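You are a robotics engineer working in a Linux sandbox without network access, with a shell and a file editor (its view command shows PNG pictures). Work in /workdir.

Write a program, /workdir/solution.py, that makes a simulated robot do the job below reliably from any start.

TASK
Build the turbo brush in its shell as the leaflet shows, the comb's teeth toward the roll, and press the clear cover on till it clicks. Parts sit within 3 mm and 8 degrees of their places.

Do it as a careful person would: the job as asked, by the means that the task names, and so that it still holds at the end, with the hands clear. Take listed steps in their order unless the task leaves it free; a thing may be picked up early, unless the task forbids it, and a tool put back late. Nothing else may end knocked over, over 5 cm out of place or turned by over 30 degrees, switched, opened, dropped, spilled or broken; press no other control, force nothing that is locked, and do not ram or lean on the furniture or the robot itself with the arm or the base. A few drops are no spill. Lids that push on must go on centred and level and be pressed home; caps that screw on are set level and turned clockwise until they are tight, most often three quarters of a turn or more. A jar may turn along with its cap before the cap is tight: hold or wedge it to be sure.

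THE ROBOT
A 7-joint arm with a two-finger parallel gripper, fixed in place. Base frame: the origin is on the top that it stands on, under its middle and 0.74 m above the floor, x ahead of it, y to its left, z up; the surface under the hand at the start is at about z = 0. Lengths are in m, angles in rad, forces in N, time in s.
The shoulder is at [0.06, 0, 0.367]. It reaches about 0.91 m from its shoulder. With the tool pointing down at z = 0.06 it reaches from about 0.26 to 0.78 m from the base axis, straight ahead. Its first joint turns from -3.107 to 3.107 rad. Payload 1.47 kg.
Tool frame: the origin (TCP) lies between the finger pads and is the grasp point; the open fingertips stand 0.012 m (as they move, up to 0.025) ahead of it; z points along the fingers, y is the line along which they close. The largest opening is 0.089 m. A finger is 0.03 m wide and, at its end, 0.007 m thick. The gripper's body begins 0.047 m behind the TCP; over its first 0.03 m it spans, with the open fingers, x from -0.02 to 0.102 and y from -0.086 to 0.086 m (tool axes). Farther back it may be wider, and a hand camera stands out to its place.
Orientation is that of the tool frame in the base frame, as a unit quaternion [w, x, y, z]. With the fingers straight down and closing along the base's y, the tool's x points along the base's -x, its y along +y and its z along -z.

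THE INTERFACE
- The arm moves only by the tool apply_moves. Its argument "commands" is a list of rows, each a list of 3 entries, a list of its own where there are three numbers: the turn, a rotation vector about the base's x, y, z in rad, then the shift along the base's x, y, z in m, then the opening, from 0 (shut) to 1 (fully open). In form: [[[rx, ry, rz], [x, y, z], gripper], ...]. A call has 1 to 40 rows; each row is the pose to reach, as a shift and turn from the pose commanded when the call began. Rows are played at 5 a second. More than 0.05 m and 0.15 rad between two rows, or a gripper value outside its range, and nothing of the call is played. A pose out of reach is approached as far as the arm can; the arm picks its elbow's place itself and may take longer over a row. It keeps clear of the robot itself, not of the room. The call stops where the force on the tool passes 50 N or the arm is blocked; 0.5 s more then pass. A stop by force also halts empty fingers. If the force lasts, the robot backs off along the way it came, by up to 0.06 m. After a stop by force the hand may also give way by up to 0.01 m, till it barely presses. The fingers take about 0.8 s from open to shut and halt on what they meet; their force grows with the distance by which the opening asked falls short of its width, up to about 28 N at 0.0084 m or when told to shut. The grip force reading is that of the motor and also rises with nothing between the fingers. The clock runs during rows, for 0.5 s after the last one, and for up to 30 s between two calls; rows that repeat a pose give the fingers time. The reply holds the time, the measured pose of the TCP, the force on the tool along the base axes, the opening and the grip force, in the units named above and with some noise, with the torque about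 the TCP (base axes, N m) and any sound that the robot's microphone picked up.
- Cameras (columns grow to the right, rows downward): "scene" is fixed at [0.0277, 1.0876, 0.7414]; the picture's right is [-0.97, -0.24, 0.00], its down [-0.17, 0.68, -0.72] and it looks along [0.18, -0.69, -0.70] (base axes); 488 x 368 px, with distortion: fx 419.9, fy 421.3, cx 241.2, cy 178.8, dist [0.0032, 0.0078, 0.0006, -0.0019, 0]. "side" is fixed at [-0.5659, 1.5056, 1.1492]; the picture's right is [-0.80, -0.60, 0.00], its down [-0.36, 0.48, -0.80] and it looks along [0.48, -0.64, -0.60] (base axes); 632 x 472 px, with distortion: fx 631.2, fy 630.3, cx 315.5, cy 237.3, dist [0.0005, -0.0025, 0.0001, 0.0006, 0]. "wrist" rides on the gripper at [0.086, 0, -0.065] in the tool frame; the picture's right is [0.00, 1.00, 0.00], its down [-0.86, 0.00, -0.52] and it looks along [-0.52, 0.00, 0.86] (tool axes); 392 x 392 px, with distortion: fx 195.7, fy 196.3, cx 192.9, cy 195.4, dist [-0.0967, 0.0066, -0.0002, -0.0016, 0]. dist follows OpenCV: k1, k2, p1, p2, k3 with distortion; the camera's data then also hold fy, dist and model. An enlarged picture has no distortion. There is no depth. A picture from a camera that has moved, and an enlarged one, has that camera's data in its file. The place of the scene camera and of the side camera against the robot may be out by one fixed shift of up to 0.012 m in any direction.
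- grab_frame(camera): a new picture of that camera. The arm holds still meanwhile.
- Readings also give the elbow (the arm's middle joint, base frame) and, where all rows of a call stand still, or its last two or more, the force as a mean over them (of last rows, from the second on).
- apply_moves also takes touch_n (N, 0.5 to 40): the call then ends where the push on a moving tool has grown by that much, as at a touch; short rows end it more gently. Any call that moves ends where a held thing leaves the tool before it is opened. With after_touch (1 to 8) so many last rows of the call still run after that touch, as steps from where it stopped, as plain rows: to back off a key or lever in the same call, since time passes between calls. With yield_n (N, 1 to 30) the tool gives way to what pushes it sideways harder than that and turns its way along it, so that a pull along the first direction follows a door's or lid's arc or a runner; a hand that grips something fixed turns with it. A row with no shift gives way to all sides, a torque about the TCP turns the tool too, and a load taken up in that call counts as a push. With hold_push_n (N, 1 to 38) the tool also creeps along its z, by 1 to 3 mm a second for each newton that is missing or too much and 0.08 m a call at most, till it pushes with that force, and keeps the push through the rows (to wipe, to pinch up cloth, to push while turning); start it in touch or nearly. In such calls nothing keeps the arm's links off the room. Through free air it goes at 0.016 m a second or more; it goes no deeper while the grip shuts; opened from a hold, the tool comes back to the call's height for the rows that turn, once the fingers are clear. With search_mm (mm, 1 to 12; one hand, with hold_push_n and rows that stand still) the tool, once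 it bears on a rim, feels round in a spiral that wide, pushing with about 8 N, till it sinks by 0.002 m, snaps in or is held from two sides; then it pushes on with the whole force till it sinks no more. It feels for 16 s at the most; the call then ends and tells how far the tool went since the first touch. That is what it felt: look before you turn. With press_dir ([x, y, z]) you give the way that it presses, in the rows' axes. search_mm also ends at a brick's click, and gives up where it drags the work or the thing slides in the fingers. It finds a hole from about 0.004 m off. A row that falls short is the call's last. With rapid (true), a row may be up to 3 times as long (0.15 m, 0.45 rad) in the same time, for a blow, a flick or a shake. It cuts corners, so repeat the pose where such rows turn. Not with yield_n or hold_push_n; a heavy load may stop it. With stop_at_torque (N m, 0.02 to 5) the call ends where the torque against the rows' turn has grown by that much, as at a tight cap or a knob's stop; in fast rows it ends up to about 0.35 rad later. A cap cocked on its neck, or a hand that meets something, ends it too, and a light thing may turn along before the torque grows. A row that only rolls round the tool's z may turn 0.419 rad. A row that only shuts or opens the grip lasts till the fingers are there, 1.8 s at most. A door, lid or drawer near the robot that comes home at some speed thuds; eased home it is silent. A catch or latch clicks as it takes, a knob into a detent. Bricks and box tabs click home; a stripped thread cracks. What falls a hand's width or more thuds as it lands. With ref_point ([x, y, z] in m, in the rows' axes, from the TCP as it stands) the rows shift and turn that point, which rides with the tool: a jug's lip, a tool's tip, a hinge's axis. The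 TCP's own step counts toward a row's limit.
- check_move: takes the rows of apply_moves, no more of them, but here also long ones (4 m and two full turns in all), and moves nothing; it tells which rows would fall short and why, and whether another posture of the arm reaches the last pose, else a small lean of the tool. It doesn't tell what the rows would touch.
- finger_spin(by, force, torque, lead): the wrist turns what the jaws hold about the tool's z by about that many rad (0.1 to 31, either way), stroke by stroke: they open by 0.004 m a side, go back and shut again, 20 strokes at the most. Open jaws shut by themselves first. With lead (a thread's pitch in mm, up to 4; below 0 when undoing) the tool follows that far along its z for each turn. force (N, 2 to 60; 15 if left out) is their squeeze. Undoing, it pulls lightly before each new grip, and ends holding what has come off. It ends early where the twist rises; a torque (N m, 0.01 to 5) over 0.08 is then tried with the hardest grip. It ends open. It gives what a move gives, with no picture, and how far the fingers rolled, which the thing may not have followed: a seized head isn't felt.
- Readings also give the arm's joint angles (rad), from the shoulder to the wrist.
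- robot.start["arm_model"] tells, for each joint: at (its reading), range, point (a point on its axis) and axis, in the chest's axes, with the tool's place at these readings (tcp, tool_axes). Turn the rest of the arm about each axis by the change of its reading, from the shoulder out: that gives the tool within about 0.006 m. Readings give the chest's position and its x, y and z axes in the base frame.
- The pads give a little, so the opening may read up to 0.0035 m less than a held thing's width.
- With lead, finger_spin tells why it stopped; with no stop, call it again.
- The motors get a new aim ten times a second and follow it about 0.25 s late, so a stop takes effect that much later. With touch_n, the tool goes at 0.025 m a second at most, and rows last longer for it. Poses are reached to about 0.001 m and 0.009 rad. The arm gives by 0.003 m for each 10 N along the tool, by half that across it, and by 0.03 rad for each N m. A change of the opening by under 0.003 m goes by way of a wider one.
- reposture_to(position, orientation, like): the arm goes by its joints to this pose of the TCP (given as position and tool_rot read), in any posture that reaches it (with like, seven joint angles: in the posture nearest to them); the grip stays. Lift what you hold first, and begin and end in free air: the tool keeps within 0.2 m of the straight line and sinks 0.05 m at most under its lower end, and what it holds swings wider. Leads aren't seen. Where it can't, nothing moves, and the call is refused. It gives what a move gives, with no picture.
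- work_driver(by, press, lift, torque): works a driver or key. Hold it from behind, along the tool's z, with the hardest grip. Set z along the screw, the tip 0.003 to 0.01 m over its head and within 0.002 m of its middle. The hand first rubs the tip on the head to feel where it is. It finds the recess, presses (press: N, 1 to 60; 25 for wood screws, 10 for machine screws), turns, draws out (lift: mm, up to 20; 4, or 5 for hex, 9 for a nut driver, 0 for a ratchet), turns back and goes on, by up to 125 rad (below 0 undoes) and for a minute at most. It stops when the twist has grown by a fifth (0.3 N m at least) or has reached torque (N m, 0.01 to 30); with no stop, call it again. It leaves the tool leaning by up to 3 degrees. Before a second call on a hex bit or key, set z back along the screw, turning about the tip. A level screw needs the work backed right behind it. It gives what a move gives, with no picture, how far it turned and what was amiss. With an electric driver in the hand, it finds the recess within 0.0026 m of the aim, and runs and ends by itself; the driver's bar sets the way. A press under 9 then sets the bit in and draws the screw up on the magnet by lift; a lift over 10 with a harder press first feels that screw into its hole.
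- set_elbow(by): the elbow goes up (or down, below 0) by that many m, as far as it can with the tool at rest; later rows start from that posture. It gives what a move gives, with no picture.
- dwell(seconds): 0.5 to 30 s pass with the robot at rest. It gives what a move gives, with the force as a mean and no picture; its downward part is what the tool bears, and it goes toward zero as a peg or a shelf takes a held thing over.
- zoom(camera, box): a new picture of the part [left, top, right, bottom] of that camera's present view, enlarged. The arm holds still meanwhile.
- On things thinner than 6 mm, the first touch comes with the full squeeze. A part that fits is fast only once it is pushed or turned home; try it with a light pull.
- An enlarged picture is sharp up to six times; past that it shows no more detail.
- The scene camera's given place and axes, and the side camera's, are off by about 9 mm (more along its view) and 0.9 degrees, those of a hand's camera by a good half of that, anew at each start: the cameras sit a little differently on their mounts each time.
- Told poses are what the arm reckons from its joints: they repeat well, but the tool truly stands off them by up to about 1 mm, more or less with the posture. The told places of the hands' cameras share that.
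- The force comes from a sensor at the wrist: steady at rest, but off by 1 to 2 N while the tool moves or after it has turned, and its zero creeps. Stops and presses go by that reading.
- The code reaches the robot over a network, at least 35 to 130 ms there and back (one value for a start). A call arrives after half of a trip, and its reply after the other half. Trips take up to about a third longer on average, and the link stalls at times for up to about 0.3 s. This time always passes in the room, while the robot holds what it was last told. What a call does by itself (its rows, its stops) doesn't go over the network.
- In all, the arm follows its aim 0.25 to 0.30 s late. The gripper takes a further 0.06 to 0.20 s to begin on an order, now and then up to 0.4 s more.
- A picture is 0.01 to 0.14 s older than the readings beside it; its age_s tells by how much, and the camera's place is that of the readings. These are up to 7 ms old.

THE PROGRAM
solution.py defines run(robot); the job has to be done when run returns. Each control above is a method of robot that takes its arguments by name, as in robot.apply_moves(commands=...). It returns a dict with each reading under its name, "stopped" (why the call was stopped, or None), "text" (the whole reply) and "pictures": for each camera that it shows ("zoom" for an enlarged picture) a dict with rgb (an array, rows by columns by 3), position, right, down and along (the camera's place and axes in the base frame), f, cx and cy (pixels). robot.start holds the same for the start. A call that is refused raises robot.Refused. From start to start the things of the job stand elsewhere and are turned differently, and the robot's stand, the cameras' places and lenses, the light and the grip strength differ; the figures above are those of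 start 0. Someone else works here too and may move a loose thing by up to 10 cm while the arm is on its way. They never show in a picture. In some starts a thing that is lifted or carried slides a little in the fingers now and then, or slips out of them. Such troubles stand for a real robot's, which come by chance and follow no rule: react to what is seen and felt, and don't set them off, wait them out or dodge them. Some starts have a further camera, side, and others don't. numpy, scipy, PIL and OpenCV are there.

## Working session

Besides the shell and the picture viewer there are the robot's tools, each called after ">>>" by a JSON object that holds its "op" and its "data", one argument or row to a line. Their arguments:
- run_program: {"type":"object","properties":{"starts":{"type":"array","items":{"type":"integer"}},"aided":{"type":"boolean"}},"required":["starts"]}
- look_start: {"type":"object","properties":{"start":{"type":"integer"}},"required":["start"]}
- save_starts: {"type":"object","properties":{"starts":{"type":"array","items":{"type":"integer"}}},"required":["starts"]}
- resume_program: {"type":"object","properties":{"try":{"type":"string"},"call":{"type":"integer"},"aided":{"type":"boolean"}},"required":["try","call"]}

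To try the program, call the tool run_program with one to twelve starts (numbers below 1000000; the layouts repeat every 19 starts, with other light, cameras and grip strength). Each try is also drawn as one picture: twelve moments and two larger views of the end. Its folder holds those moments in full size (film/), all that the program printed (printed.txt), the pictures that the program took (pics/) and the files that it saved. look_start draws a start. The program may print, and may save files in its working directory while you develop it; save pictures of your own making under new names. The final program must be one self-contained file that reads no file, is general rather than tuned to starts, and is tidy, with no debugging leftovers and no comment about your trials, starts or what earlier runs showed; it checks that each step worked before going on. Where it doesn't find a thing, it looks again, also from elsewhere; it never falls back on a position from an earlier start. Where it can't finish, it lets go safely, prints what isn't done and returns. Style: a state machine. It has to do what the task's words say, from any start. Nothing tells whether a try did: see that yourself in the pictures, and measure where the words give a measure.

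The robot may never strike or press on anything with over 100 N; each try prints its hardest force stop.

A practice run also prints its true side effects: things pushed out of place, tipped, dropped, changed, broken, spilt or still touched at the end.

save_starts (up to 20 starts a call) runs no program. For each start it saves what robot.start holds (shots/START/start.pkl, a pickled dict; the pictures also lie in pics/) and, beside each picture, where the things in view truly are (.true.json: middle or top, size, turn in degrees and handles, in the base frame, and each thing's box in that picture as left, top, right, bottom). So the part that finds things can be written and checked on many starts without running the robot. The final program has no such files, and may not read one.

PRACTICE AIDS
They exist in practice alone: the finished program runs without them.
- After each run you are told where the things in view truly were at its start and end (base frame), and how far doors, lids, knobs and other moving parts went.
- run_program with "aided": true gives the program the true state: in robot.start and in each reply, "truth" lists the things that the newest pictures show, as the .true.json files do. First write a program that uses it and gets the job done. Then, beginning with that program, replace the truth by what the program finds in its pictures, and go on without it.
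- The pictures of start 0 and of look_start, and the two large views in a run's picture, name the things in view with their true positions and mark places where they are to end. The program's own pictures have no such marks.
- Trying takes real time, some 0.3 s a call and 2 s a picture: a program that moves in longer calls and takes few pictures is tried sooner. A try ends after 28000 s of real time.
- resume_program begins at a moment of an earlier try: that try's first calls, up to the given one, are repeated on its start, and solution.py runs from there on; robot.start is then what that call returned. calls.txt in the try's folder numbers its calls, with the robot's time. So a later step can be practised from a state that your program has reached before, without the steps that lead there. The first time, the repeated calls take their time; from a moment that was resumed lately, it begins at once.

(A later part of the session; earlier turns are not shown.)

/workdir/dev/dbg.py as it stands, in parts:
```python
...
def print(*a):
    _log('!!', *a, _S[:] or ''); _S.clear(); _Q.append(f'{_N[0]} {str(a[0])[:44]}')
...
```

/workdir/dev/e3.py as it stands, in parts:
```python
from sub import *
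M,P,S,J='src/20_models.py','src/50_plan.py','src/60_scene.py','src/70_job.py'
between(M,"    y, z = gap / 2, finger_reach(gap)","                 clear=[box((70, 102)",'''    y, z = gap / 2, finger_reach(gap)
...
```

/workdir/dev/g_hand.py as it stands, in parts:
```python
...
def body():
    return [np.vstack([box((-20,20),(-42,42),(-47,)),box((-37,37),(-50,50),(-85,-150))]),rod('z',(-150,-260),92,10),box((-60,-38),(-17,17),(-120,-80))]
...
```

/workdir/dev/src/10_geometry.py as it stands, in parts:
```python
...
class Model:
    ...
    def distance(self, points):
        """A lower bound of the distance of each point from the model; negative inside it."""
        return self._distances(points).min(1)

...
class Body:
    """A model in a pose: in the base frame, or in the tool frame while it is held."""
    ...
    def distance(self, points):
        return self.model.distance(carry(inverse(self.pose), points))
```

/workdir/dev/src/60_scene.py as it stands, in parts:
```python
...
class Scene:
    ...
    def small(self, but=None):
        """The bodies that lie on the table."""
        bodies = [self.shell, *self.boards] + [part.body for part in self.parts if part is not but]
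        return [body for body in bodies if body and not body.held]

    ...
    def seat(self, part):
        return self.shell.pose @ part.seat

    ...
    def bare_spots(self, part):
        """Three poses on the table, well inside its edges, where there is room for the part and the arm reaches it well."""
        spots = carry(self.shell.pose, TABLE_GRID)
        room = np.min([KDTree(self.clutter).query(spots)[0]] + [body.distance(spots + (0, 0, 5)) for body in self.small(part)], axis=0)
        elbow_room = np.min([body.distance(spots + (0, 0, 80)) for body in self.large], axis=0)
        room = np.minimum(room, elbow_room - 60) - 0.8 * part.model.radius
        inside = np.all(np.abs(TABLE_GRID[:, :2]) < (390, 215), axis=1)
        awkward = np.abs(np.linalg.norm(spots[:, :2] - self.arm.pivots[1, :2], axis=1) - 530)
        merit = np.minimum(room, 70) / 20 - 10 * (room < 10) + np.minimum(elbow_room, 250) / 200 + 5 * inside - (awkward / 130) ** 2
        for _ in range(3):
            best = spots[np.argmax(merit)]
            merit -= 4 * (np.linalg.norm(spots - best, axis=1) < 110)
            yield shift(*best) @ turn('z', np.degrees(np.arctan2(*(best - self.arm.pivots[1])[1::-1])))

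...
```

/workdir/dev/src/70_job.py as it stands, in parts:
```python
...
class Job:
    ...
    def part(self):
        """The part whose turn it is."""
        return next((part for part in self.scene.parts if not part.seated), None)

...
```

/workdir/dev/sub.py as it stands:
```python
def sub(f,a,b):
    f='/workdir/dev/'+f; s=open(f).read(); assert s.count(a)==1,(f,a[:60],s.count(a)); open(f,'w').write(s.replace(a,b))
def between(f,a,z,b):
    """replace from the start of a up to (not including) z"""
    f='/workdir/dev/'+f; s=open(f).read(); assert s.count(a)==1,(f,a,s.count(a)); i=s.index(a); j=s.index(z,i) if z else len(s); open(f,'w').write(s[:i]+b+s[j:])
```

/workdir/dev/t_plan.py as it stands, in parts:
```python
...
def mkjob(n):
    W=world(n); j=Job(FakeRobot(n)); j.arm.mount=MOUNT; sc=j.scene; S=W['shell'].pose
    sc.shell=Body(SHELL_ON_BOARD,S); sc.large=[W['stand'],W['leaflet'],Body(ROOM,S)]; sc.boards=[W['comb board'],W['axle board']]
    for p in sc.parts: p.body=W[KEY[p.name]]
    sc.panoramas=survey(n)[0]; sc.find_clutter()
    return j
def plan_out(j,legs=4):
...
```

View /workdir/pics/m1.png

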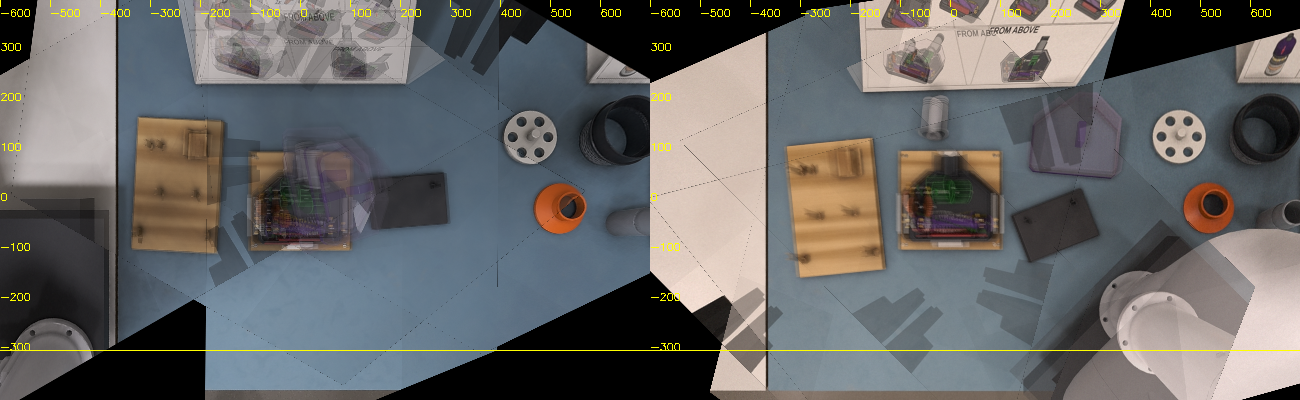

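```bash
cd /workdir/dev; export OMP_NUM_THREADS=1 OPENBLAS_NUM_THREADS=1; python - <<'EOT'
from sub import *
sub('src/60_scene.py',"""        room = np.min([KDTree(self.clutter).query(spots)[0]] + [body.distance(spots + (0, 0, 5)) for body in self.small(part)], axis=0)
""","""        bodies = self.small(part) + self.large
        room = np.min([KDTree(self.clutter).query(spots)[0]] + [body.distance(spots + (0, 0, 5)) for body in bodies], axis=0)
""")
sub('src/60_scene.py',"room = np.minimum(room, elbow_room - 60) - 0.8 * part.model.radius","room = np.minimum(room - 0.8 * part.model.radius, elbow_room - 80)")
EOT
cat > y7.py <<'EOT'
from t_plan import *
for n in map(int,sys.argv[2:]):
    j=mkjob(n); sc=j.scene; k=int(sys.argv[1])
    for p in sc.parts[:k+1]: p.body=Body(p.model,sc.seat(p)); p.seated=True
    p.seated=False; j.reviewed=False
    print(n,plan_out(j)[1][:170],flush=True)
EOT
(python y7.py 7 $(seq 0 9) > /tmp/a.txt &  python y7.py 7 $(seq 10 18) > /tmp/b.txt; wait); cat /tmp/a.txt /tmp/b.txt
```

```text
0  | w14 g0.0 [lean 0 c0.0 op5.5] -> STOP[  10. -210.    0.] [lean 0 c0.0 op5.5] 0s | w14 g0.0 [lean 0 c0.0 op5.5] -> seat [lean 0 c0.0 op5.5] 0s
1  | w14 g0.0 [lean 0 c0.0 op5.5] -> STOP[-120. -210.   -0.] [lean 0 c0.0 op5.5] 0s | w14 g0.0 [lean 0 c0.0 op5.5] -> seat [lean 0 c0.0 op5.5] 0s
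2  | w14 g0.0 [lean 0 c0.0 op5.5] -> STOP[  10. -210.    0.] [lean 0 c0.0 op5.5] 0s | w14 g0.0 [lean 0 c0.0 op5.5] -> seat [lean 0 c0.0 op5.5] 0s
3  | w14 g0.0 [lean 0 c0.0 op5.5] -> STOP[  10. -210.   -0.] [lean 0 c0.0 op5.5] 0s | w14 g0.0 [lean 0 c0.0 op5.5] -> seat [lean 0 c0.0 op5.5] 0s
4  | w14 g0.0 [lean 0 c0.0 op5.5] -> STOP[ -10. -210.    0.] [lean 0 c0.0 op5.5] 0s | w14 g0.0 [lean 0 c0.0 op5.5] -> seat [lean 0 c0.0 op5.5] 0s
5  | w14 g0.3 [lean 10 c0.5 op5.5] -> STOP[260.  60.   0.] [lean 10 c0.1 op5.5] 0s | w14 g0.3 [lean 10 c0.1 op5.5] -> seat [lean 10 c0.5 op5.5] 1s
6  | w14 g0.2 [lean 10 c0.5 op5.5] -> STOP[250.  60.   0.] [lean 10 c0.1 op5.5] 0s | w14 g0.2 [lean 10 c0.1 op5.5] -> seat [lean 10 c0.5 op5.5] 1s
7  | w14 g0.0 [lean 0 c0.0 op5.5] -> STOP[-110. -210.    0.] [lean 0 c0.0 op5.5] 0s | w14 g0.0 [lean 0 c0.0 op5.5] -> seat [lean 0 c0.0 op5.5] 0s
8  | w14 g0.0 [lean 0 c0.0 op5.5] -> STOP[-120. -210.   -0.] [lean 0 c0.0 op5.5] 0s | w14 g0.0 [lean 0 c0.0 op5.5] -> seat [lean 0 c0.0 op5.5] 0s
9  | w14 g0.0 [lean 0 c0.0 op5.5] -> STOP[ 110. -210.   -0.] [lean 0 c0.0 op5.5] 0s | w14 g0.0 [lean 0 c0.0 op5.5] -> seat [lean 0 c0.0 op5.5] 0s
10  | w14 g0.0 [lean 0 c0.0 op5.5] -> STOP[ -10. -210.    0.] [lean 0 c0.0 op5.5] 0s | w14 g0.0 [lean 0 c0.0 op5.5] -> seat [lean 0 c0.0 op5.5] 0s
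11  | w14 g0.0 [lean 0 c0.0 op5.5] -> STOP[  10. -210.    0.] [lean 0 c0.0 op5.5] 0s | w14 g0.0 [lean 0 c0.0 op5.5] -> seat [lean 0 c0.0 op5.5] 0s
12  | w14 g0.0 [lean 10 c0.1 op5.5] -> STOP[ 280. -210.    0.] [lean 10 c0.1 op5.5] 0s | w14 g0.0 [lean 10 c0.1 op5.5] -> seat [lean 10 c0.1 op5.5] 0s
13  | w14 g0.0 [lean 0 c0.0 op5.5] -> STOP[ -10. -210.    0.] [lean 0 c0.0 op5.5] 0s | w14 g0.0 [lean 0 c0.0 op5.5] -> seat [lean 0 c0.0 op5.5] 0s
14  | w14 g0.0 [lean 0 c0.0 op5.5] -> STOP[ -10. -210.    0.] [lean 0 c0.0 op5.5] 0s | w14 g0.0 [lean 0 c0.0 op5.5] -> seat [lean 0 c0.0 op5.5] 0s
15  | w14 g0.0 [lean 10 c0.1 op5.5] -> STOP[220.  60.  -0.] [lean 10 c0.1 op5.5] 0s | w14 g0.0 [lean 10 c0.1 op5.5] -> seat [lean 10 c0.1 op5.5] 0s
16  | w14 g0.0 [lean 0 c0.0 op5.5] -> STOP[ -10. -210.    0.] [lean 0 c0.0 op5.5] 0s | w14 g0.0 [lean 0 c0.0 op5.5] -> seat [lean 0 c0.0 op5.5] 0s
17  | w14 g0.2 [lean 10 c0.5 op5.5] -> STOP[230.  80.  -0.] [lean 10 c0.1 op5.5] 0s | w14 g0.2 [lean 10 c0.1 op5.5] -> seat [lean 10 c0.5 op5.5] 1s
18  | w14 g0.0 [lean 0 c0.0 op5.5] -> STOP[ 110. -210.    0.] [lean 0 c0.0 op5.5] 0s | w14 g0.0 [lean 0 c0.0 op5.5] -> seat [lean 0 c0.0 op5.5] 0s
```

```bash
cd /workdir/dev; ls; wc -l src/*; cat mk.sh mkr.sh sm.sh; ls /workdir /workdir/tries 2>/dev/null | head -80
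```

```text
c1.py
c2.py
c3.py
c4.py
c6.npy
c7.npy
cal1.py
cal2.py
cal3.py
calib.pkl
cmp.py
col1.py
col2.py
colours.pkl
dbg.py
devlib.py
e1.py
e2.py
e3.py
ed1.py
ed2.py
ed3.py
ed4.py
ed5.py
ed6.py
err10.npy
exp_path.py
g_hand.py
g_parts.py
g_parts2.py
g_shell.py
g_shell2.py
hv.py
kin0.py
lg.sh
lib0.py
lq.sh
meas.py
mk.sh
mkd.sh
mkr.sh
mont.py
n1.py
ov.py
p1.py
p2.py
p3.py
p4.py
pans
parts.pkl
poses.pkl
pr1.py
pr2.py
q1.py
q2.py
q3.py
q4.py
q5.py
q6.py
replay.py
s1.py
s2.py
shell.pkl
shell2.pkl
sm.sh
src
src_bak1
src_bak2
src_bak3
src_bak4
src_bak5
src_bak6
sub.py
t_plan.py
t_search.py
t_truth.py
tables.pkl
v1.py
v2.py
x1.py
x2.py
x3.py
x4.py
x5.py
x6.py
x7.py
y1.py
y2.py
y3.py
y4.py
y5.py
y6.py
y7.py
    22 src/00_head.py
   226 src/10_geometry.py
    98 src/20_models.py
   374 src/30_vision.py
   222 src/40_arm.py
   278 src/50_plan.py
   252 src/60_scene.py
   403 src/70_job.py
  1875 total
#!/bin/bash
# mk.sh [dbg.py [RESUME-tuple]]
cd /workdir/dev; cat src/*.py $1 > ../solution.py
[ -n "$2" ] && sed -i "s/^RESUME = None/RESUME = $2/" ../solution.py
python -c "import ast;ast.parse(open('/workdir/solution.py').read())" && wc -l ../solution.py
#!/bin/bash
# mkr.sh "FALLS dict" n_seated_to_stop
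cd /workdir/dev; ./mk.sh dbg.py; cat >> ../solution.py <<EOT
FALLS.update($1)
_look0 = Job.look
def _look1(self):
    if sum(p.seated for p in self.scene.parts) >= $2: return State.DONE
    return _look0(self)
Job.look = _look1
EOT
#!/bin/bash
# sm.sh RUN : one-line story per try
for f in /workdir/runs/$1*/log.txt; do python - $f <<'EOT'
import sys,re
out=[]
for l in open(sys.argv[1]):
    m=re.match(r'\[(\d+) t(\d+) r\d+\] (.*)',l)
    if not m:
        if 'Error' in l: out.append('CRASH '+l.strip())
        continue
    n,_,t=m.groups()
    if t.startswith('practice drop'): out.append(f'\n   DROP{n}')
    elif t.startswith('PLAN') and 'cost' in t:
        w=re.search(r' w ([\d.]+)( rough)? seat (\w+)',t); out.append(f"{t.split(' cost')[0].split()[-1][:4]}{float(w[1]):.0f}{'R'*bool(w[2])}{'*'*(w[3]=='True')}")
    elif t.startswith('!!'): out.append(f"[{n} {re.sub(r'(the|first|second|bearing) ','',t[3:].split(' [')[0])[:42]}]")
print(sys.argv[1].split('/')[-2],' '.join(out))
EOT
done
/workdir:
dev
pics
runs
shots
solution.py
start0
```

```bash
cd /workdir/dev; cat src/70_job*
```

```text
# ---------------------------------------------------------------------------------------------
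# The job
# ---------------------------------------------------------------------------------------------

State = enum.Enum('State', 'FIND_SHELL CALIBRATE SURVEY LOOK PLAN DRAG PICK CARRY SET_DOWN PRESS LET_GO REVIEW INSPECT RECOVER PARK DONE')
MOST_SETBACKS = 30
MOST_PICKS = 14
NUDGES = ((0, 0), (0.5, 0), (-0.5, 0), (0, 0.6), (0, -0.6), (1, 0), (-1, 0), (0, 1.2), (0, -1.2), (1.6, 0), (-1.6, 0))
SLIPS = ([((x, 0, z), 0) for x, z in ((0, 0), (0, 2.5), (2.5, 0), (-2.5, 0), (0, 5), (5, 0), (-5, 0))]
         + [((0, 0, 0), side * angle) for angle in (5, 11, 18, 27, 38) for side in (-1, 1)])


class Job:
    """The state machine. Each state is a method that gives the next state, or raises a Setback."""

    def __init__(self, robot):
        self.arm = Arm(robot)
        self.scene = Scene(self.arm)
        self.cover = self.scene.parts[-1]
        self.shell_views, self.sides_used, self.shunned, self.nudges = [], [], [], []
        self.move = self.stance = self.comb_pose = None
        self.reviewed, self.press_again = True, False
        self.setbacks, self.tries, self.misses, self.picks = 0, 0, 0, collections.Counter()

    @property
    def part(self):
        """The part whose turn it is."""
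        return next((part for part in self.scene.parts if not part.seated), None)

    @property
    def to_seat(self):
        """Whether the present move ends in the part's seat, rather than at a stop on the way."""
        return np.allclose(self.move.site.pose, self.scene.goal(self.part))

    def run(self):
        state = State.FIND_SHELL
        while state is not State.DONE:
            try:
                state = getattr(self, state.name.lower())()
            except Setback as setback:
                print(f'{state.name}: {setback}')
                self.setbacks += 1
                state = State.RECOVER if self.setbacks < MOST_SETBACKS + 8 else State.DONE
        missing = [part.name for part in self.scene.parts if not part.seated]
        print('Not in place: ' + ', '.join(missing) if missing else 'The brush is built and its cover is on.')

    def find_shell(self):
        arm, scene = self.arm, self.scene
        ahead = np.degrees(np.arctan2(arm.tool[1, 3], arm.tool[0, 3]))
        arm.move(shift(z=max(0, 370 - arm.tool[2, 3])) @ arm.tool)
        for bearing in sorted(range(-80, 81, 40), key=lambda bearing: abs(bearing - ahead)):
            target = carry(turn('z', bearing), (450, 0, 0))
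            if scene.look_at(target, 480, [], slant=20, yaws=(bearing - 25, bearing + 25)):
                views = [arm.panorama()]
                arm.optics.table = table_colour(views)
                shell, _ = search(SHELL_ON_BOARD, [np.eye(4)], views, target, 450, scene.large[:1], scene.large[:1], level=True)
                if shell and likeness(settle(Body(shell.model, shell.pose), views, scene.large[:1], reach=8), views, scene.large[:1]) > 0.53:
                    scene.shell, self.shell_views = shell, views
                    scene.large[1:] = [Body(LEAFLET, shell.pose @ shift(x, 315)) for x in (-60, 60)] + [Body(ROOM, shell.pose)]
                    return State.CALIBRATE
        raise Setback('the shell is not to be seen')

    def calibrate(self):
        """Fits the shell's place and the hand camera's true place together, in pictures from near and far."""
        scene, shell = self.scene, self.scene.shell
        close = scene.pictures_of(shell.corners, (330, 230, 330, 230, 230), [])
        self.fit_camera(close, (20, 8, 3))
        if len(close) < 3 or edge_support(shell, close) < 0.5:
            scene.shell, self.arm.optics.error = None, np.eye(4)
            raise Setback('the pictures of the shell do not agree')
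        self.take_panoramas()
        self.fit_camera(scene.panoramas, (8, 3))
        scene.find_large_things()
        scene.find_small_things()
        return State.LOOK

    def fit_camera(self, views, reaches):
        self.shell_views += views
        for reach in reaches:
            refine([self.scene.shell], self.shell_views, self.scene.large[:1], reach, (8, 8, 0.02, 0.02, 0.02, 2), (4, 4, 10, 1, 1, 1))

    def take_panoramas(self):
        """Pictures along the table, each time from other places."""
        scene = self.scene
        scene.panoramas, across = [], 20 - 130 * np.sin(len(self.sides_used) / 2)
        for x in (-240, -80, 80, 240):
            used = self.sides_used[-1:] + self.sides_used[-4:-3]
            if scene.look_at(carry(scene.shell.pose, (x, across, 0)), 450, used, slant=10):
                scene.panoramas.append(self.arm.panorama())
            self.sides_used += used[-1:]
        if len(scene.panoramas) < 2:
            raise Setback('the table cannot be seen')
        self.arm.optics.table = table_colour(scene.panoramas)

    def survey(self):
        self.take_panoramas()
        self.scene.find_small_things()
        return State.LOOK

    def look(self):
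        """Finds the part's exact pose in close pictures from two sides, or from four if those leave doubt."""
        scene, part = self.scene, self.part
        if not part.body:
            raise Setback(f'the {part.name} is not to be seen')
        if not self.reviewed and not scene.is_on_shell(part.body):
            return State.REVIEW
        body, part.body = part.body, None
        views, used, others = [], [], scene.others()
        for distances in (220, 220), (250, 250):
            more = scene.pictures_of(np.vstack([body.corners, body.middle + box(*[(-24, 24)] * 3)]), distances, used)
            if scene.is_on_shell(body):
                scene.register(more)
            views += more
            body = locate(body, part.rests, views, others)
            if likeness(body, views, others) > 0.68:
                break
        if likeness(body, views, others) < CONVINCING:
            raise Setback(f'the {part.name} is not where it was')
        part.body = rested(body)
        if part.model is COMB:
            self.keep_top_edge(part.body)
        beside = [other for other in scene.site(part, body.pose).beside if other is not scene.shell]
        refine(beside, views, [body, scene.shell], 2.5, (1, 1, 0.3, 0.2, 0.2, 1))
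        if not self.is_in_place(part) or part is self.cover and not self.arm.latched:
            return State.PLAN
        part.seated, self.shunned, self.misses = True, [], 0
        if self.part is self.cover:
            self.reviewed = self.arm.latched = False
        return State.LOOK if self.part else State.INSPECT

    def keep_top_edge(self, comb):
        """The comb looks the same upside down. If it has fallen flat, its ends most likely point about as they did before."""
        before = self.scene.shell.pose if self.comb_pose is None else self.comb_pose
        self.comb_pose = comb.pose = max(comb.pose @ COMB.alike, key=lambda pose: pose[:3, 0] @ before[:3, 0] + 1.6 * pose[2, 2])

    def is_in_place(self, part):
        distance, angle = part.model.apart(part.body.pose, self.scene.seat(part))
        return distance < (4.5 if part is self.cover else 2.2) and angle < (3 if part.model.spins else 6.5)

    def plan(self):
        scene, part = self.scene, self.part
        self.picks[part.name] += 1
        if self.picks[part.name] > MOST_PICKS:
            return State.PARK
        self.misses += scene.is_on_shell(part.body)
        self.reviewed &= self.misses < 2
        self.press_again = part is self.cover and self.reviewed and self.is_in_place(part)
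        for _ in range(12):
            move = next(filter(None, self.moves()), None)
            if not move:
                break
            ends = move.pick, move.site.stance(move.grip.shut)
            if all(self.arm.reaches(pose) for stance in ends for pose in (stance.tool, stance.loaded.hover, stance.empty.hover)):
                self.move, self.tries = move, 0
                return State.PICK if move.grip.width else State.DRAG
        raise Setback(f'there is no way to grip the {part.name}')

    def moves(self):
        """Moves for the part (or None for each that proves impossible), the best kinds first: toward its seat, out into
        the open, along the ground, and in a rough grip. Grips that have failed come last. A part that hides
        others which may have been knocked is taken off the shell first."""
        scene, part = self.scene, self.part
        start, stop_lists = scene.site(part, part.body.pose), scene.stops(part)
        goal = scene.site(part, scene.goal(part), scene.shell)
        for shunned in (self.shunned, [])[:1 + bool(self.shunned)]:
            if not self.reviewed and scene.is_on_shell(part.body) and part.model is not COMB:
                yield from (best_move(start, stop, part.grips, shunned=shunned) for stops in stop_lists for stop in stops)
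            for count, stops in itertools.product((1, 2), stop_lists):
                yield route(start, goal, stops, count, shunned=shunned)[0]
            dumps = scene.dumps(part, on_table(part.model, start.pose))
            for holds, sites in (part.grips, dumps), (presses(part.body), scene.slides(part)), (rough_grips(part.body), dumps):
                yield from (best_move(start, site, holds, shunned=shunned) for site in sites)

    def drag(self):
        """Draws the part along the ground under the fingertips."""
        arm, part, stance = self.arm, self.part, self.move.pick
        arm.set_gap(0)
        self.shunned.append(stance.tool)
        self.scene.travel(stance.empty.hover, stance.empty.joints)
        arm.glide(stance.empty.near)
        if not arm.move(shift(z=1) @ stance.tool, shift(z=-12) @ stance.tool, pace=1.5, touch_n=3):
            raise Setback(f'the fingers did not meet the {part.name}')
        arm.move(shift(z=-1.5) @ arm.aim)
        start = arm.tool
        arm.move(self.move.site.pose @ inverse(part.body.pose) @ arm.aim, pace=3, touch_n=12)
        part.body = Body(part.model, arm.tool @ inverse(start) @ part.body.pose)
        self.back_off(along_fingers=True)
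        return State.LOOK

    def pick(self):
        arm, scene, part, stance, grip = self.arm, self.scene, self.part, self.move.pick, self.move.grip
        body, others = part.body, scene.others(part)
        on_body = inverse(body.pose) @ stance.tool
        arm.set_gap(stance.opening)
        self.shunned.append(stance.tool)
        scene.travel(stance.empty.hover, stance.empty.joints)
        arm.glide(stance.empty.near)
        view = arm.picture_of(body.corners, 1.5)
        refine([body], [view], others, 1.5, (0.4, 0.4, 0.3, 0.5, 0.5, 0.5))
        if edge_support(body, [view], others) < 0.5:
            refine([body], [view], others, 4.0, (0.8, 0.8, 0.4, 0.5, 0.5, 0.5))
        if edge_support(body, [view], others) < 0.4:
            raise Setback(f'the {part.name} is no longer where it was')
        target = arm.tool @ inverse(view.tool) @ body.pose @ on_body
        arm.glide(target, pace=5, short=1.8)
        if grip.feel:
            arm.move(target @ shift(z=grip.feel), pace=0.5, touch_n=2)
        arm.set_gap(0)
        if not grip.fits(arm.gap):
            arm.set_gap(max(stance.opening, arm.gap + 4))
            raise Setback(f'the fingers did not close on the {part.name} as they should')
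        across, _, along = carry(inverse(arm.tool), target[:3, 3])
        part.body = Body(part.model, shift(across, 0, along) @ inverse(grip.shut.pose), held=True)
        if self.press_again:
            self.stance = stance
            return State.PRESS
        arm.glide(shift(z=25) @ target, pace=5, force=12)
        self.check_hold()
        self.shunned.pop()
        arm.glide(stance.loaded.hover, force=12)
        return State.CARRY

    def check_hold(self):
        if self.arm.gap < 1:
            raise Setback(f'the {self.part.name} has slipped out')

    def look_in_hand(self):
        """Finds how the part sits between the fingers now: it may have slid or turned along them."""
        arm, part, others = self.arm, self.part, self.scene.others()
        view = arm.picture_of(carry(arm.tool, part.body.corners), 1.3)
        self.check_hold()
        before, best = part.body.pose, 0.0
        for slide, angle in SLIPS:
            if best < 0.5 or abs(angle) < 10 and part.model is not COMB:
                trial = Body(part.model, shift(*slide) @ PADS @ turn('y', angle) @ inverse(PADS) @ before, held=True)
                refine([trial], [view], others, 2.5, IN_HAND)
                score = edge_support(trial, [view], others)
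                if score > max(best + 0.05, 0.35):
                    part.body, best = trial, score
        if not best and self.to_seat:
            raise Setback(f'the {part.name} sits strangely in the fingers')
        return view

    def stance_for_load(self, site):
        """The stance at the site for the part as it is held now, or None."""
        planned, body = self.move.grip.shut, self.part.body
        grip = Grip(inverse(body.pose), min(planned.width, self.arm.gap + 0.5))
        as_planned = max(body.model.apart(body.pose, inverse(planned.pose))) < 2.5
        return site.stance(grip, 0) or site.stance(grip, -0.8) or site.stance(grip, -2) or as_planned and site.stance(planned)

    def carry(self):
        self.look_in_hand()
        self.stance = self.stance_for_load(self.move.site)
        if not self.stance:
            raise Setback(f'the {self.part.name} cannot be set down there as it is held')
        self.scene.travel(self.stance.loaded.hover, self.stance.loaded.joints)
        self.check_hold()
        self.arm.glide(shift(z=22) @ self.stance.tool)
        self.nudges = list(NUDGES[::3] if self.part.model is COMB else NUDGES)
        return State.SET_DOWN

    def set_down(self):
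        """Lowers the part by what one picture shows of it and of its place. Where it catches, it is tried a little aside."""
        arm, part, place, landmark = self.arm, self.part, self.stance.place, self.move.site.landmark
        view = self.look_in_hand()
        drift = arm.tool @ inverse(view.tool) @ drift_of(landmark, view, [part.body] + self.scene.small()) if landmark else np.eye(4)
        nudge = shift(*place[:3, 0] * self.nudges[0][0] + np.cross((0, 0, 1), place[:3, 0]) * self.nudges.pop(0)[1])
        goal = nudge @ drift @ part.model.nearest_alike(place, arm.tool @ part.body.pose) @ inverse(part.body.pose)
        if not self.to_seat:
            arm.move(shift(z=16) @ goal, shift(z=-8) @ goal, pace=2, touch_n=2.5)
            self.check_hold()
            return State.LET_GO
        if part.model is COMB:
            goal = self.feel_for_holder(goal)
        else:
            arm.glide(shift(z=19) @ goal, pace=3)
        arm.move(shift(z=0 if part.release else -2) @ goal, pace=2, touch_n=3)
        self.check_hold()
        short = arm.tool[2, 3] - goal[2, 3]
        if part is self.cover and short < 4:
            return State.PRESS
        if part.model is COMB and short < 5:
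            return State.LET_GO
        if short < 2:
            self.look_in_hand()
            distance, angle = part.model.apart(arm.tool @ part.body.pose, drift @ place)
            if distance < 2 and angle < 4:
                return State.LET_GO
        if not self.nudges:
            self.tries += 2 if part.model is COMB else 1
            raise Setback(f'the {part.name} does not go in')
        arm.move(shift(z=22 - short) @ arm.aim, pace=4)
        return State.SET_DOWN

    def feel_for_holder(self, goal):
        """The camera sees the held comb only edge-on. So one end dips into its holder and feels for the wall; that corrects the goal."""
        arm, held = self.arm, self.part.body.pose
        side = np.sign(held[0, 0])
        corner = goal @ held @ shift(49.8 * side)

        def dipped(outward, up, angle=6):
            return corner @ shift(side * outward, 0, up) @ turn('y', side * angle) @ inverse(corner) @ goal

        arm.glide(dipped(-2.5, 19), pace=3)
        if not arm.move(dipped(-2.5, 7), pace=2, touch_n=3) and arm.move(dipped(3.5, 7), pace=0.7, touch_n=2):
            outward = side * corner[:3, 0] @ (arm.tool - dipped(0, 7))[:3, 3]
            goal = dipped(outward, 0, 0)
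            arm.move(shift(z=6) @ goal, pace=1, touch_n=3)
        return goal

    def press(self):
        self.arm.push(25 if self.press_again else 15)
        return State.LET_GO

    def let_go(self):
        arm, part, stance = self.arm, self.part, self.stance
        correction, lies = arm.tool @ inverse(stance.tool), arm.tool @ part.body.pose
        arm.set_gap(max(stance.opening, arm.gap + 3.5))
        part.body = Body(part.model, shift(z=-part.release) @ stance.place if self.to_seat else lies)
        if part.model is COMB:
            self.comb_pose = part.body.pose
        arm.move(correction @ stance.empty.near, pace=5)
        arm.move(stance.empty.hover)
        return State.LOOK

    def review(self):
        """Makes sure that the parts in the shell still sit in their places: after a mishap, and before the cover goes on."""
        scene, seated = self.scene, [part for part in self.scene.parts if part.seated]
        views = scene.pictures_of_shell() if seated else []
        for part in seated:
            refine([part.body], views, scene.others(part), 2.5, (1, 1, 1, 3, 3, 3))
            part.seated = self.is_in_place(part) and likeness(part.body, views, scene.others(part)) > 0.35
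        self.reviewed, self.misses = True, 0
        return State.LOOK

    def inspect(self):
        """Makes sure, through the clear cover, that no part has moved as it went on."""
        scene, views = self.scene, self.scene.pictures_of_shell()
        for part in scene.parts[:-1]:
            refine([part.body], views, scene.others(part), 2.0, (1,) * 6)
            part.seated = self.is_in_place(part) and edge_support(part.body, views, scene.others(part)) > 0.18
        return State.PARK

    def recover(self):
        """Backs off. A held part gets two more tries and is then put aside; a lost one is searched for."""
        arm, scene, part = self.arm, self.scene, self.part
        if not scene.shell:
            return State.FIND_SHELL if self.setbacks < 3 else State.PARK
        if part and part.body and part.body.held:
            self.reviewed = False
            arm.wait()
            if arm.gap < 1:
                part.body = None
                arm.set_gap(4)
        holding = part and part.body and part.body.held
        self.back_off(along_fingers=not holding)
        if not holding:
            if not part or self.setbacks >= MOST_SETBACKS:
                return State.PARK
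            return State.LOOK if part.body else State.SURVEY
        self.tries += 1
        if self.tries <= 2 and self.setbacks < MOST_SETBACKS:
            return State.CARRY
        as_it_is, hanging = (on_table(part.model, tool @ part.body.pose) for tool in (arm.tool, POINTING_DOWN))
        site = next(filter(self.stance_for_load, scene.dumps(part, as_it_is, shift(z=6) @ hanging)), None)
        if site and self.tries <= 5:
            self.move = self.move._replace(site=site)
            return State.CARRY
        self.put_down_anyhow()
        return State.RECOVER

    def put_down_anyhow(self):
        """Lowers the held part till it touches, over a bare spot if the arm gets to one, and opens the fingers."""
        arm, scene = self.arm, self.scene
        for spot, yaw in itertools.product(scene.bare_spots(self.part), (0, 180)):
            pose = spot @ shift(z=200) @ turn('z', yaw) @ POINTING_DOWN
            joints = arm.solve(pose)
            with contextlib.suppress(Setback):
                if joints is not None:
                    scene.travel(pose, joints)
                    break
        arm.move(shift(z=-arm.tool[2, 3]) @ arm.tool, pace=5, touch_n=3)
        arm.set_gap(arm.gap + 10)
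        self.part.body = None

    def back_off(self, along_fingers):
        arm = self.arm
        if along_fingers and carry(arm.tool, self.scene.outline_of_hand())[:, 2].min() < TRAVEL_HEIGHT:
            arm.move(arm.tool @ shift(z=-30), pace=5, touch_n=15)
        rise = CARRY_HEIGHT - carry(arm.tool, self.scene.outline_of_hand())[:, 2].min()
        if rise > 0:
            arm.move(shift(z=rise) @ arm.tool, pace=5, touch_n=15)

    def park(self):
        self.back_off(along_fingers=True)
        self.arm.move(self.arm.tool @ shift(z=-60), touch_n=15)
        return State.DONE


def run(robot):
    Job(robot).run()
```

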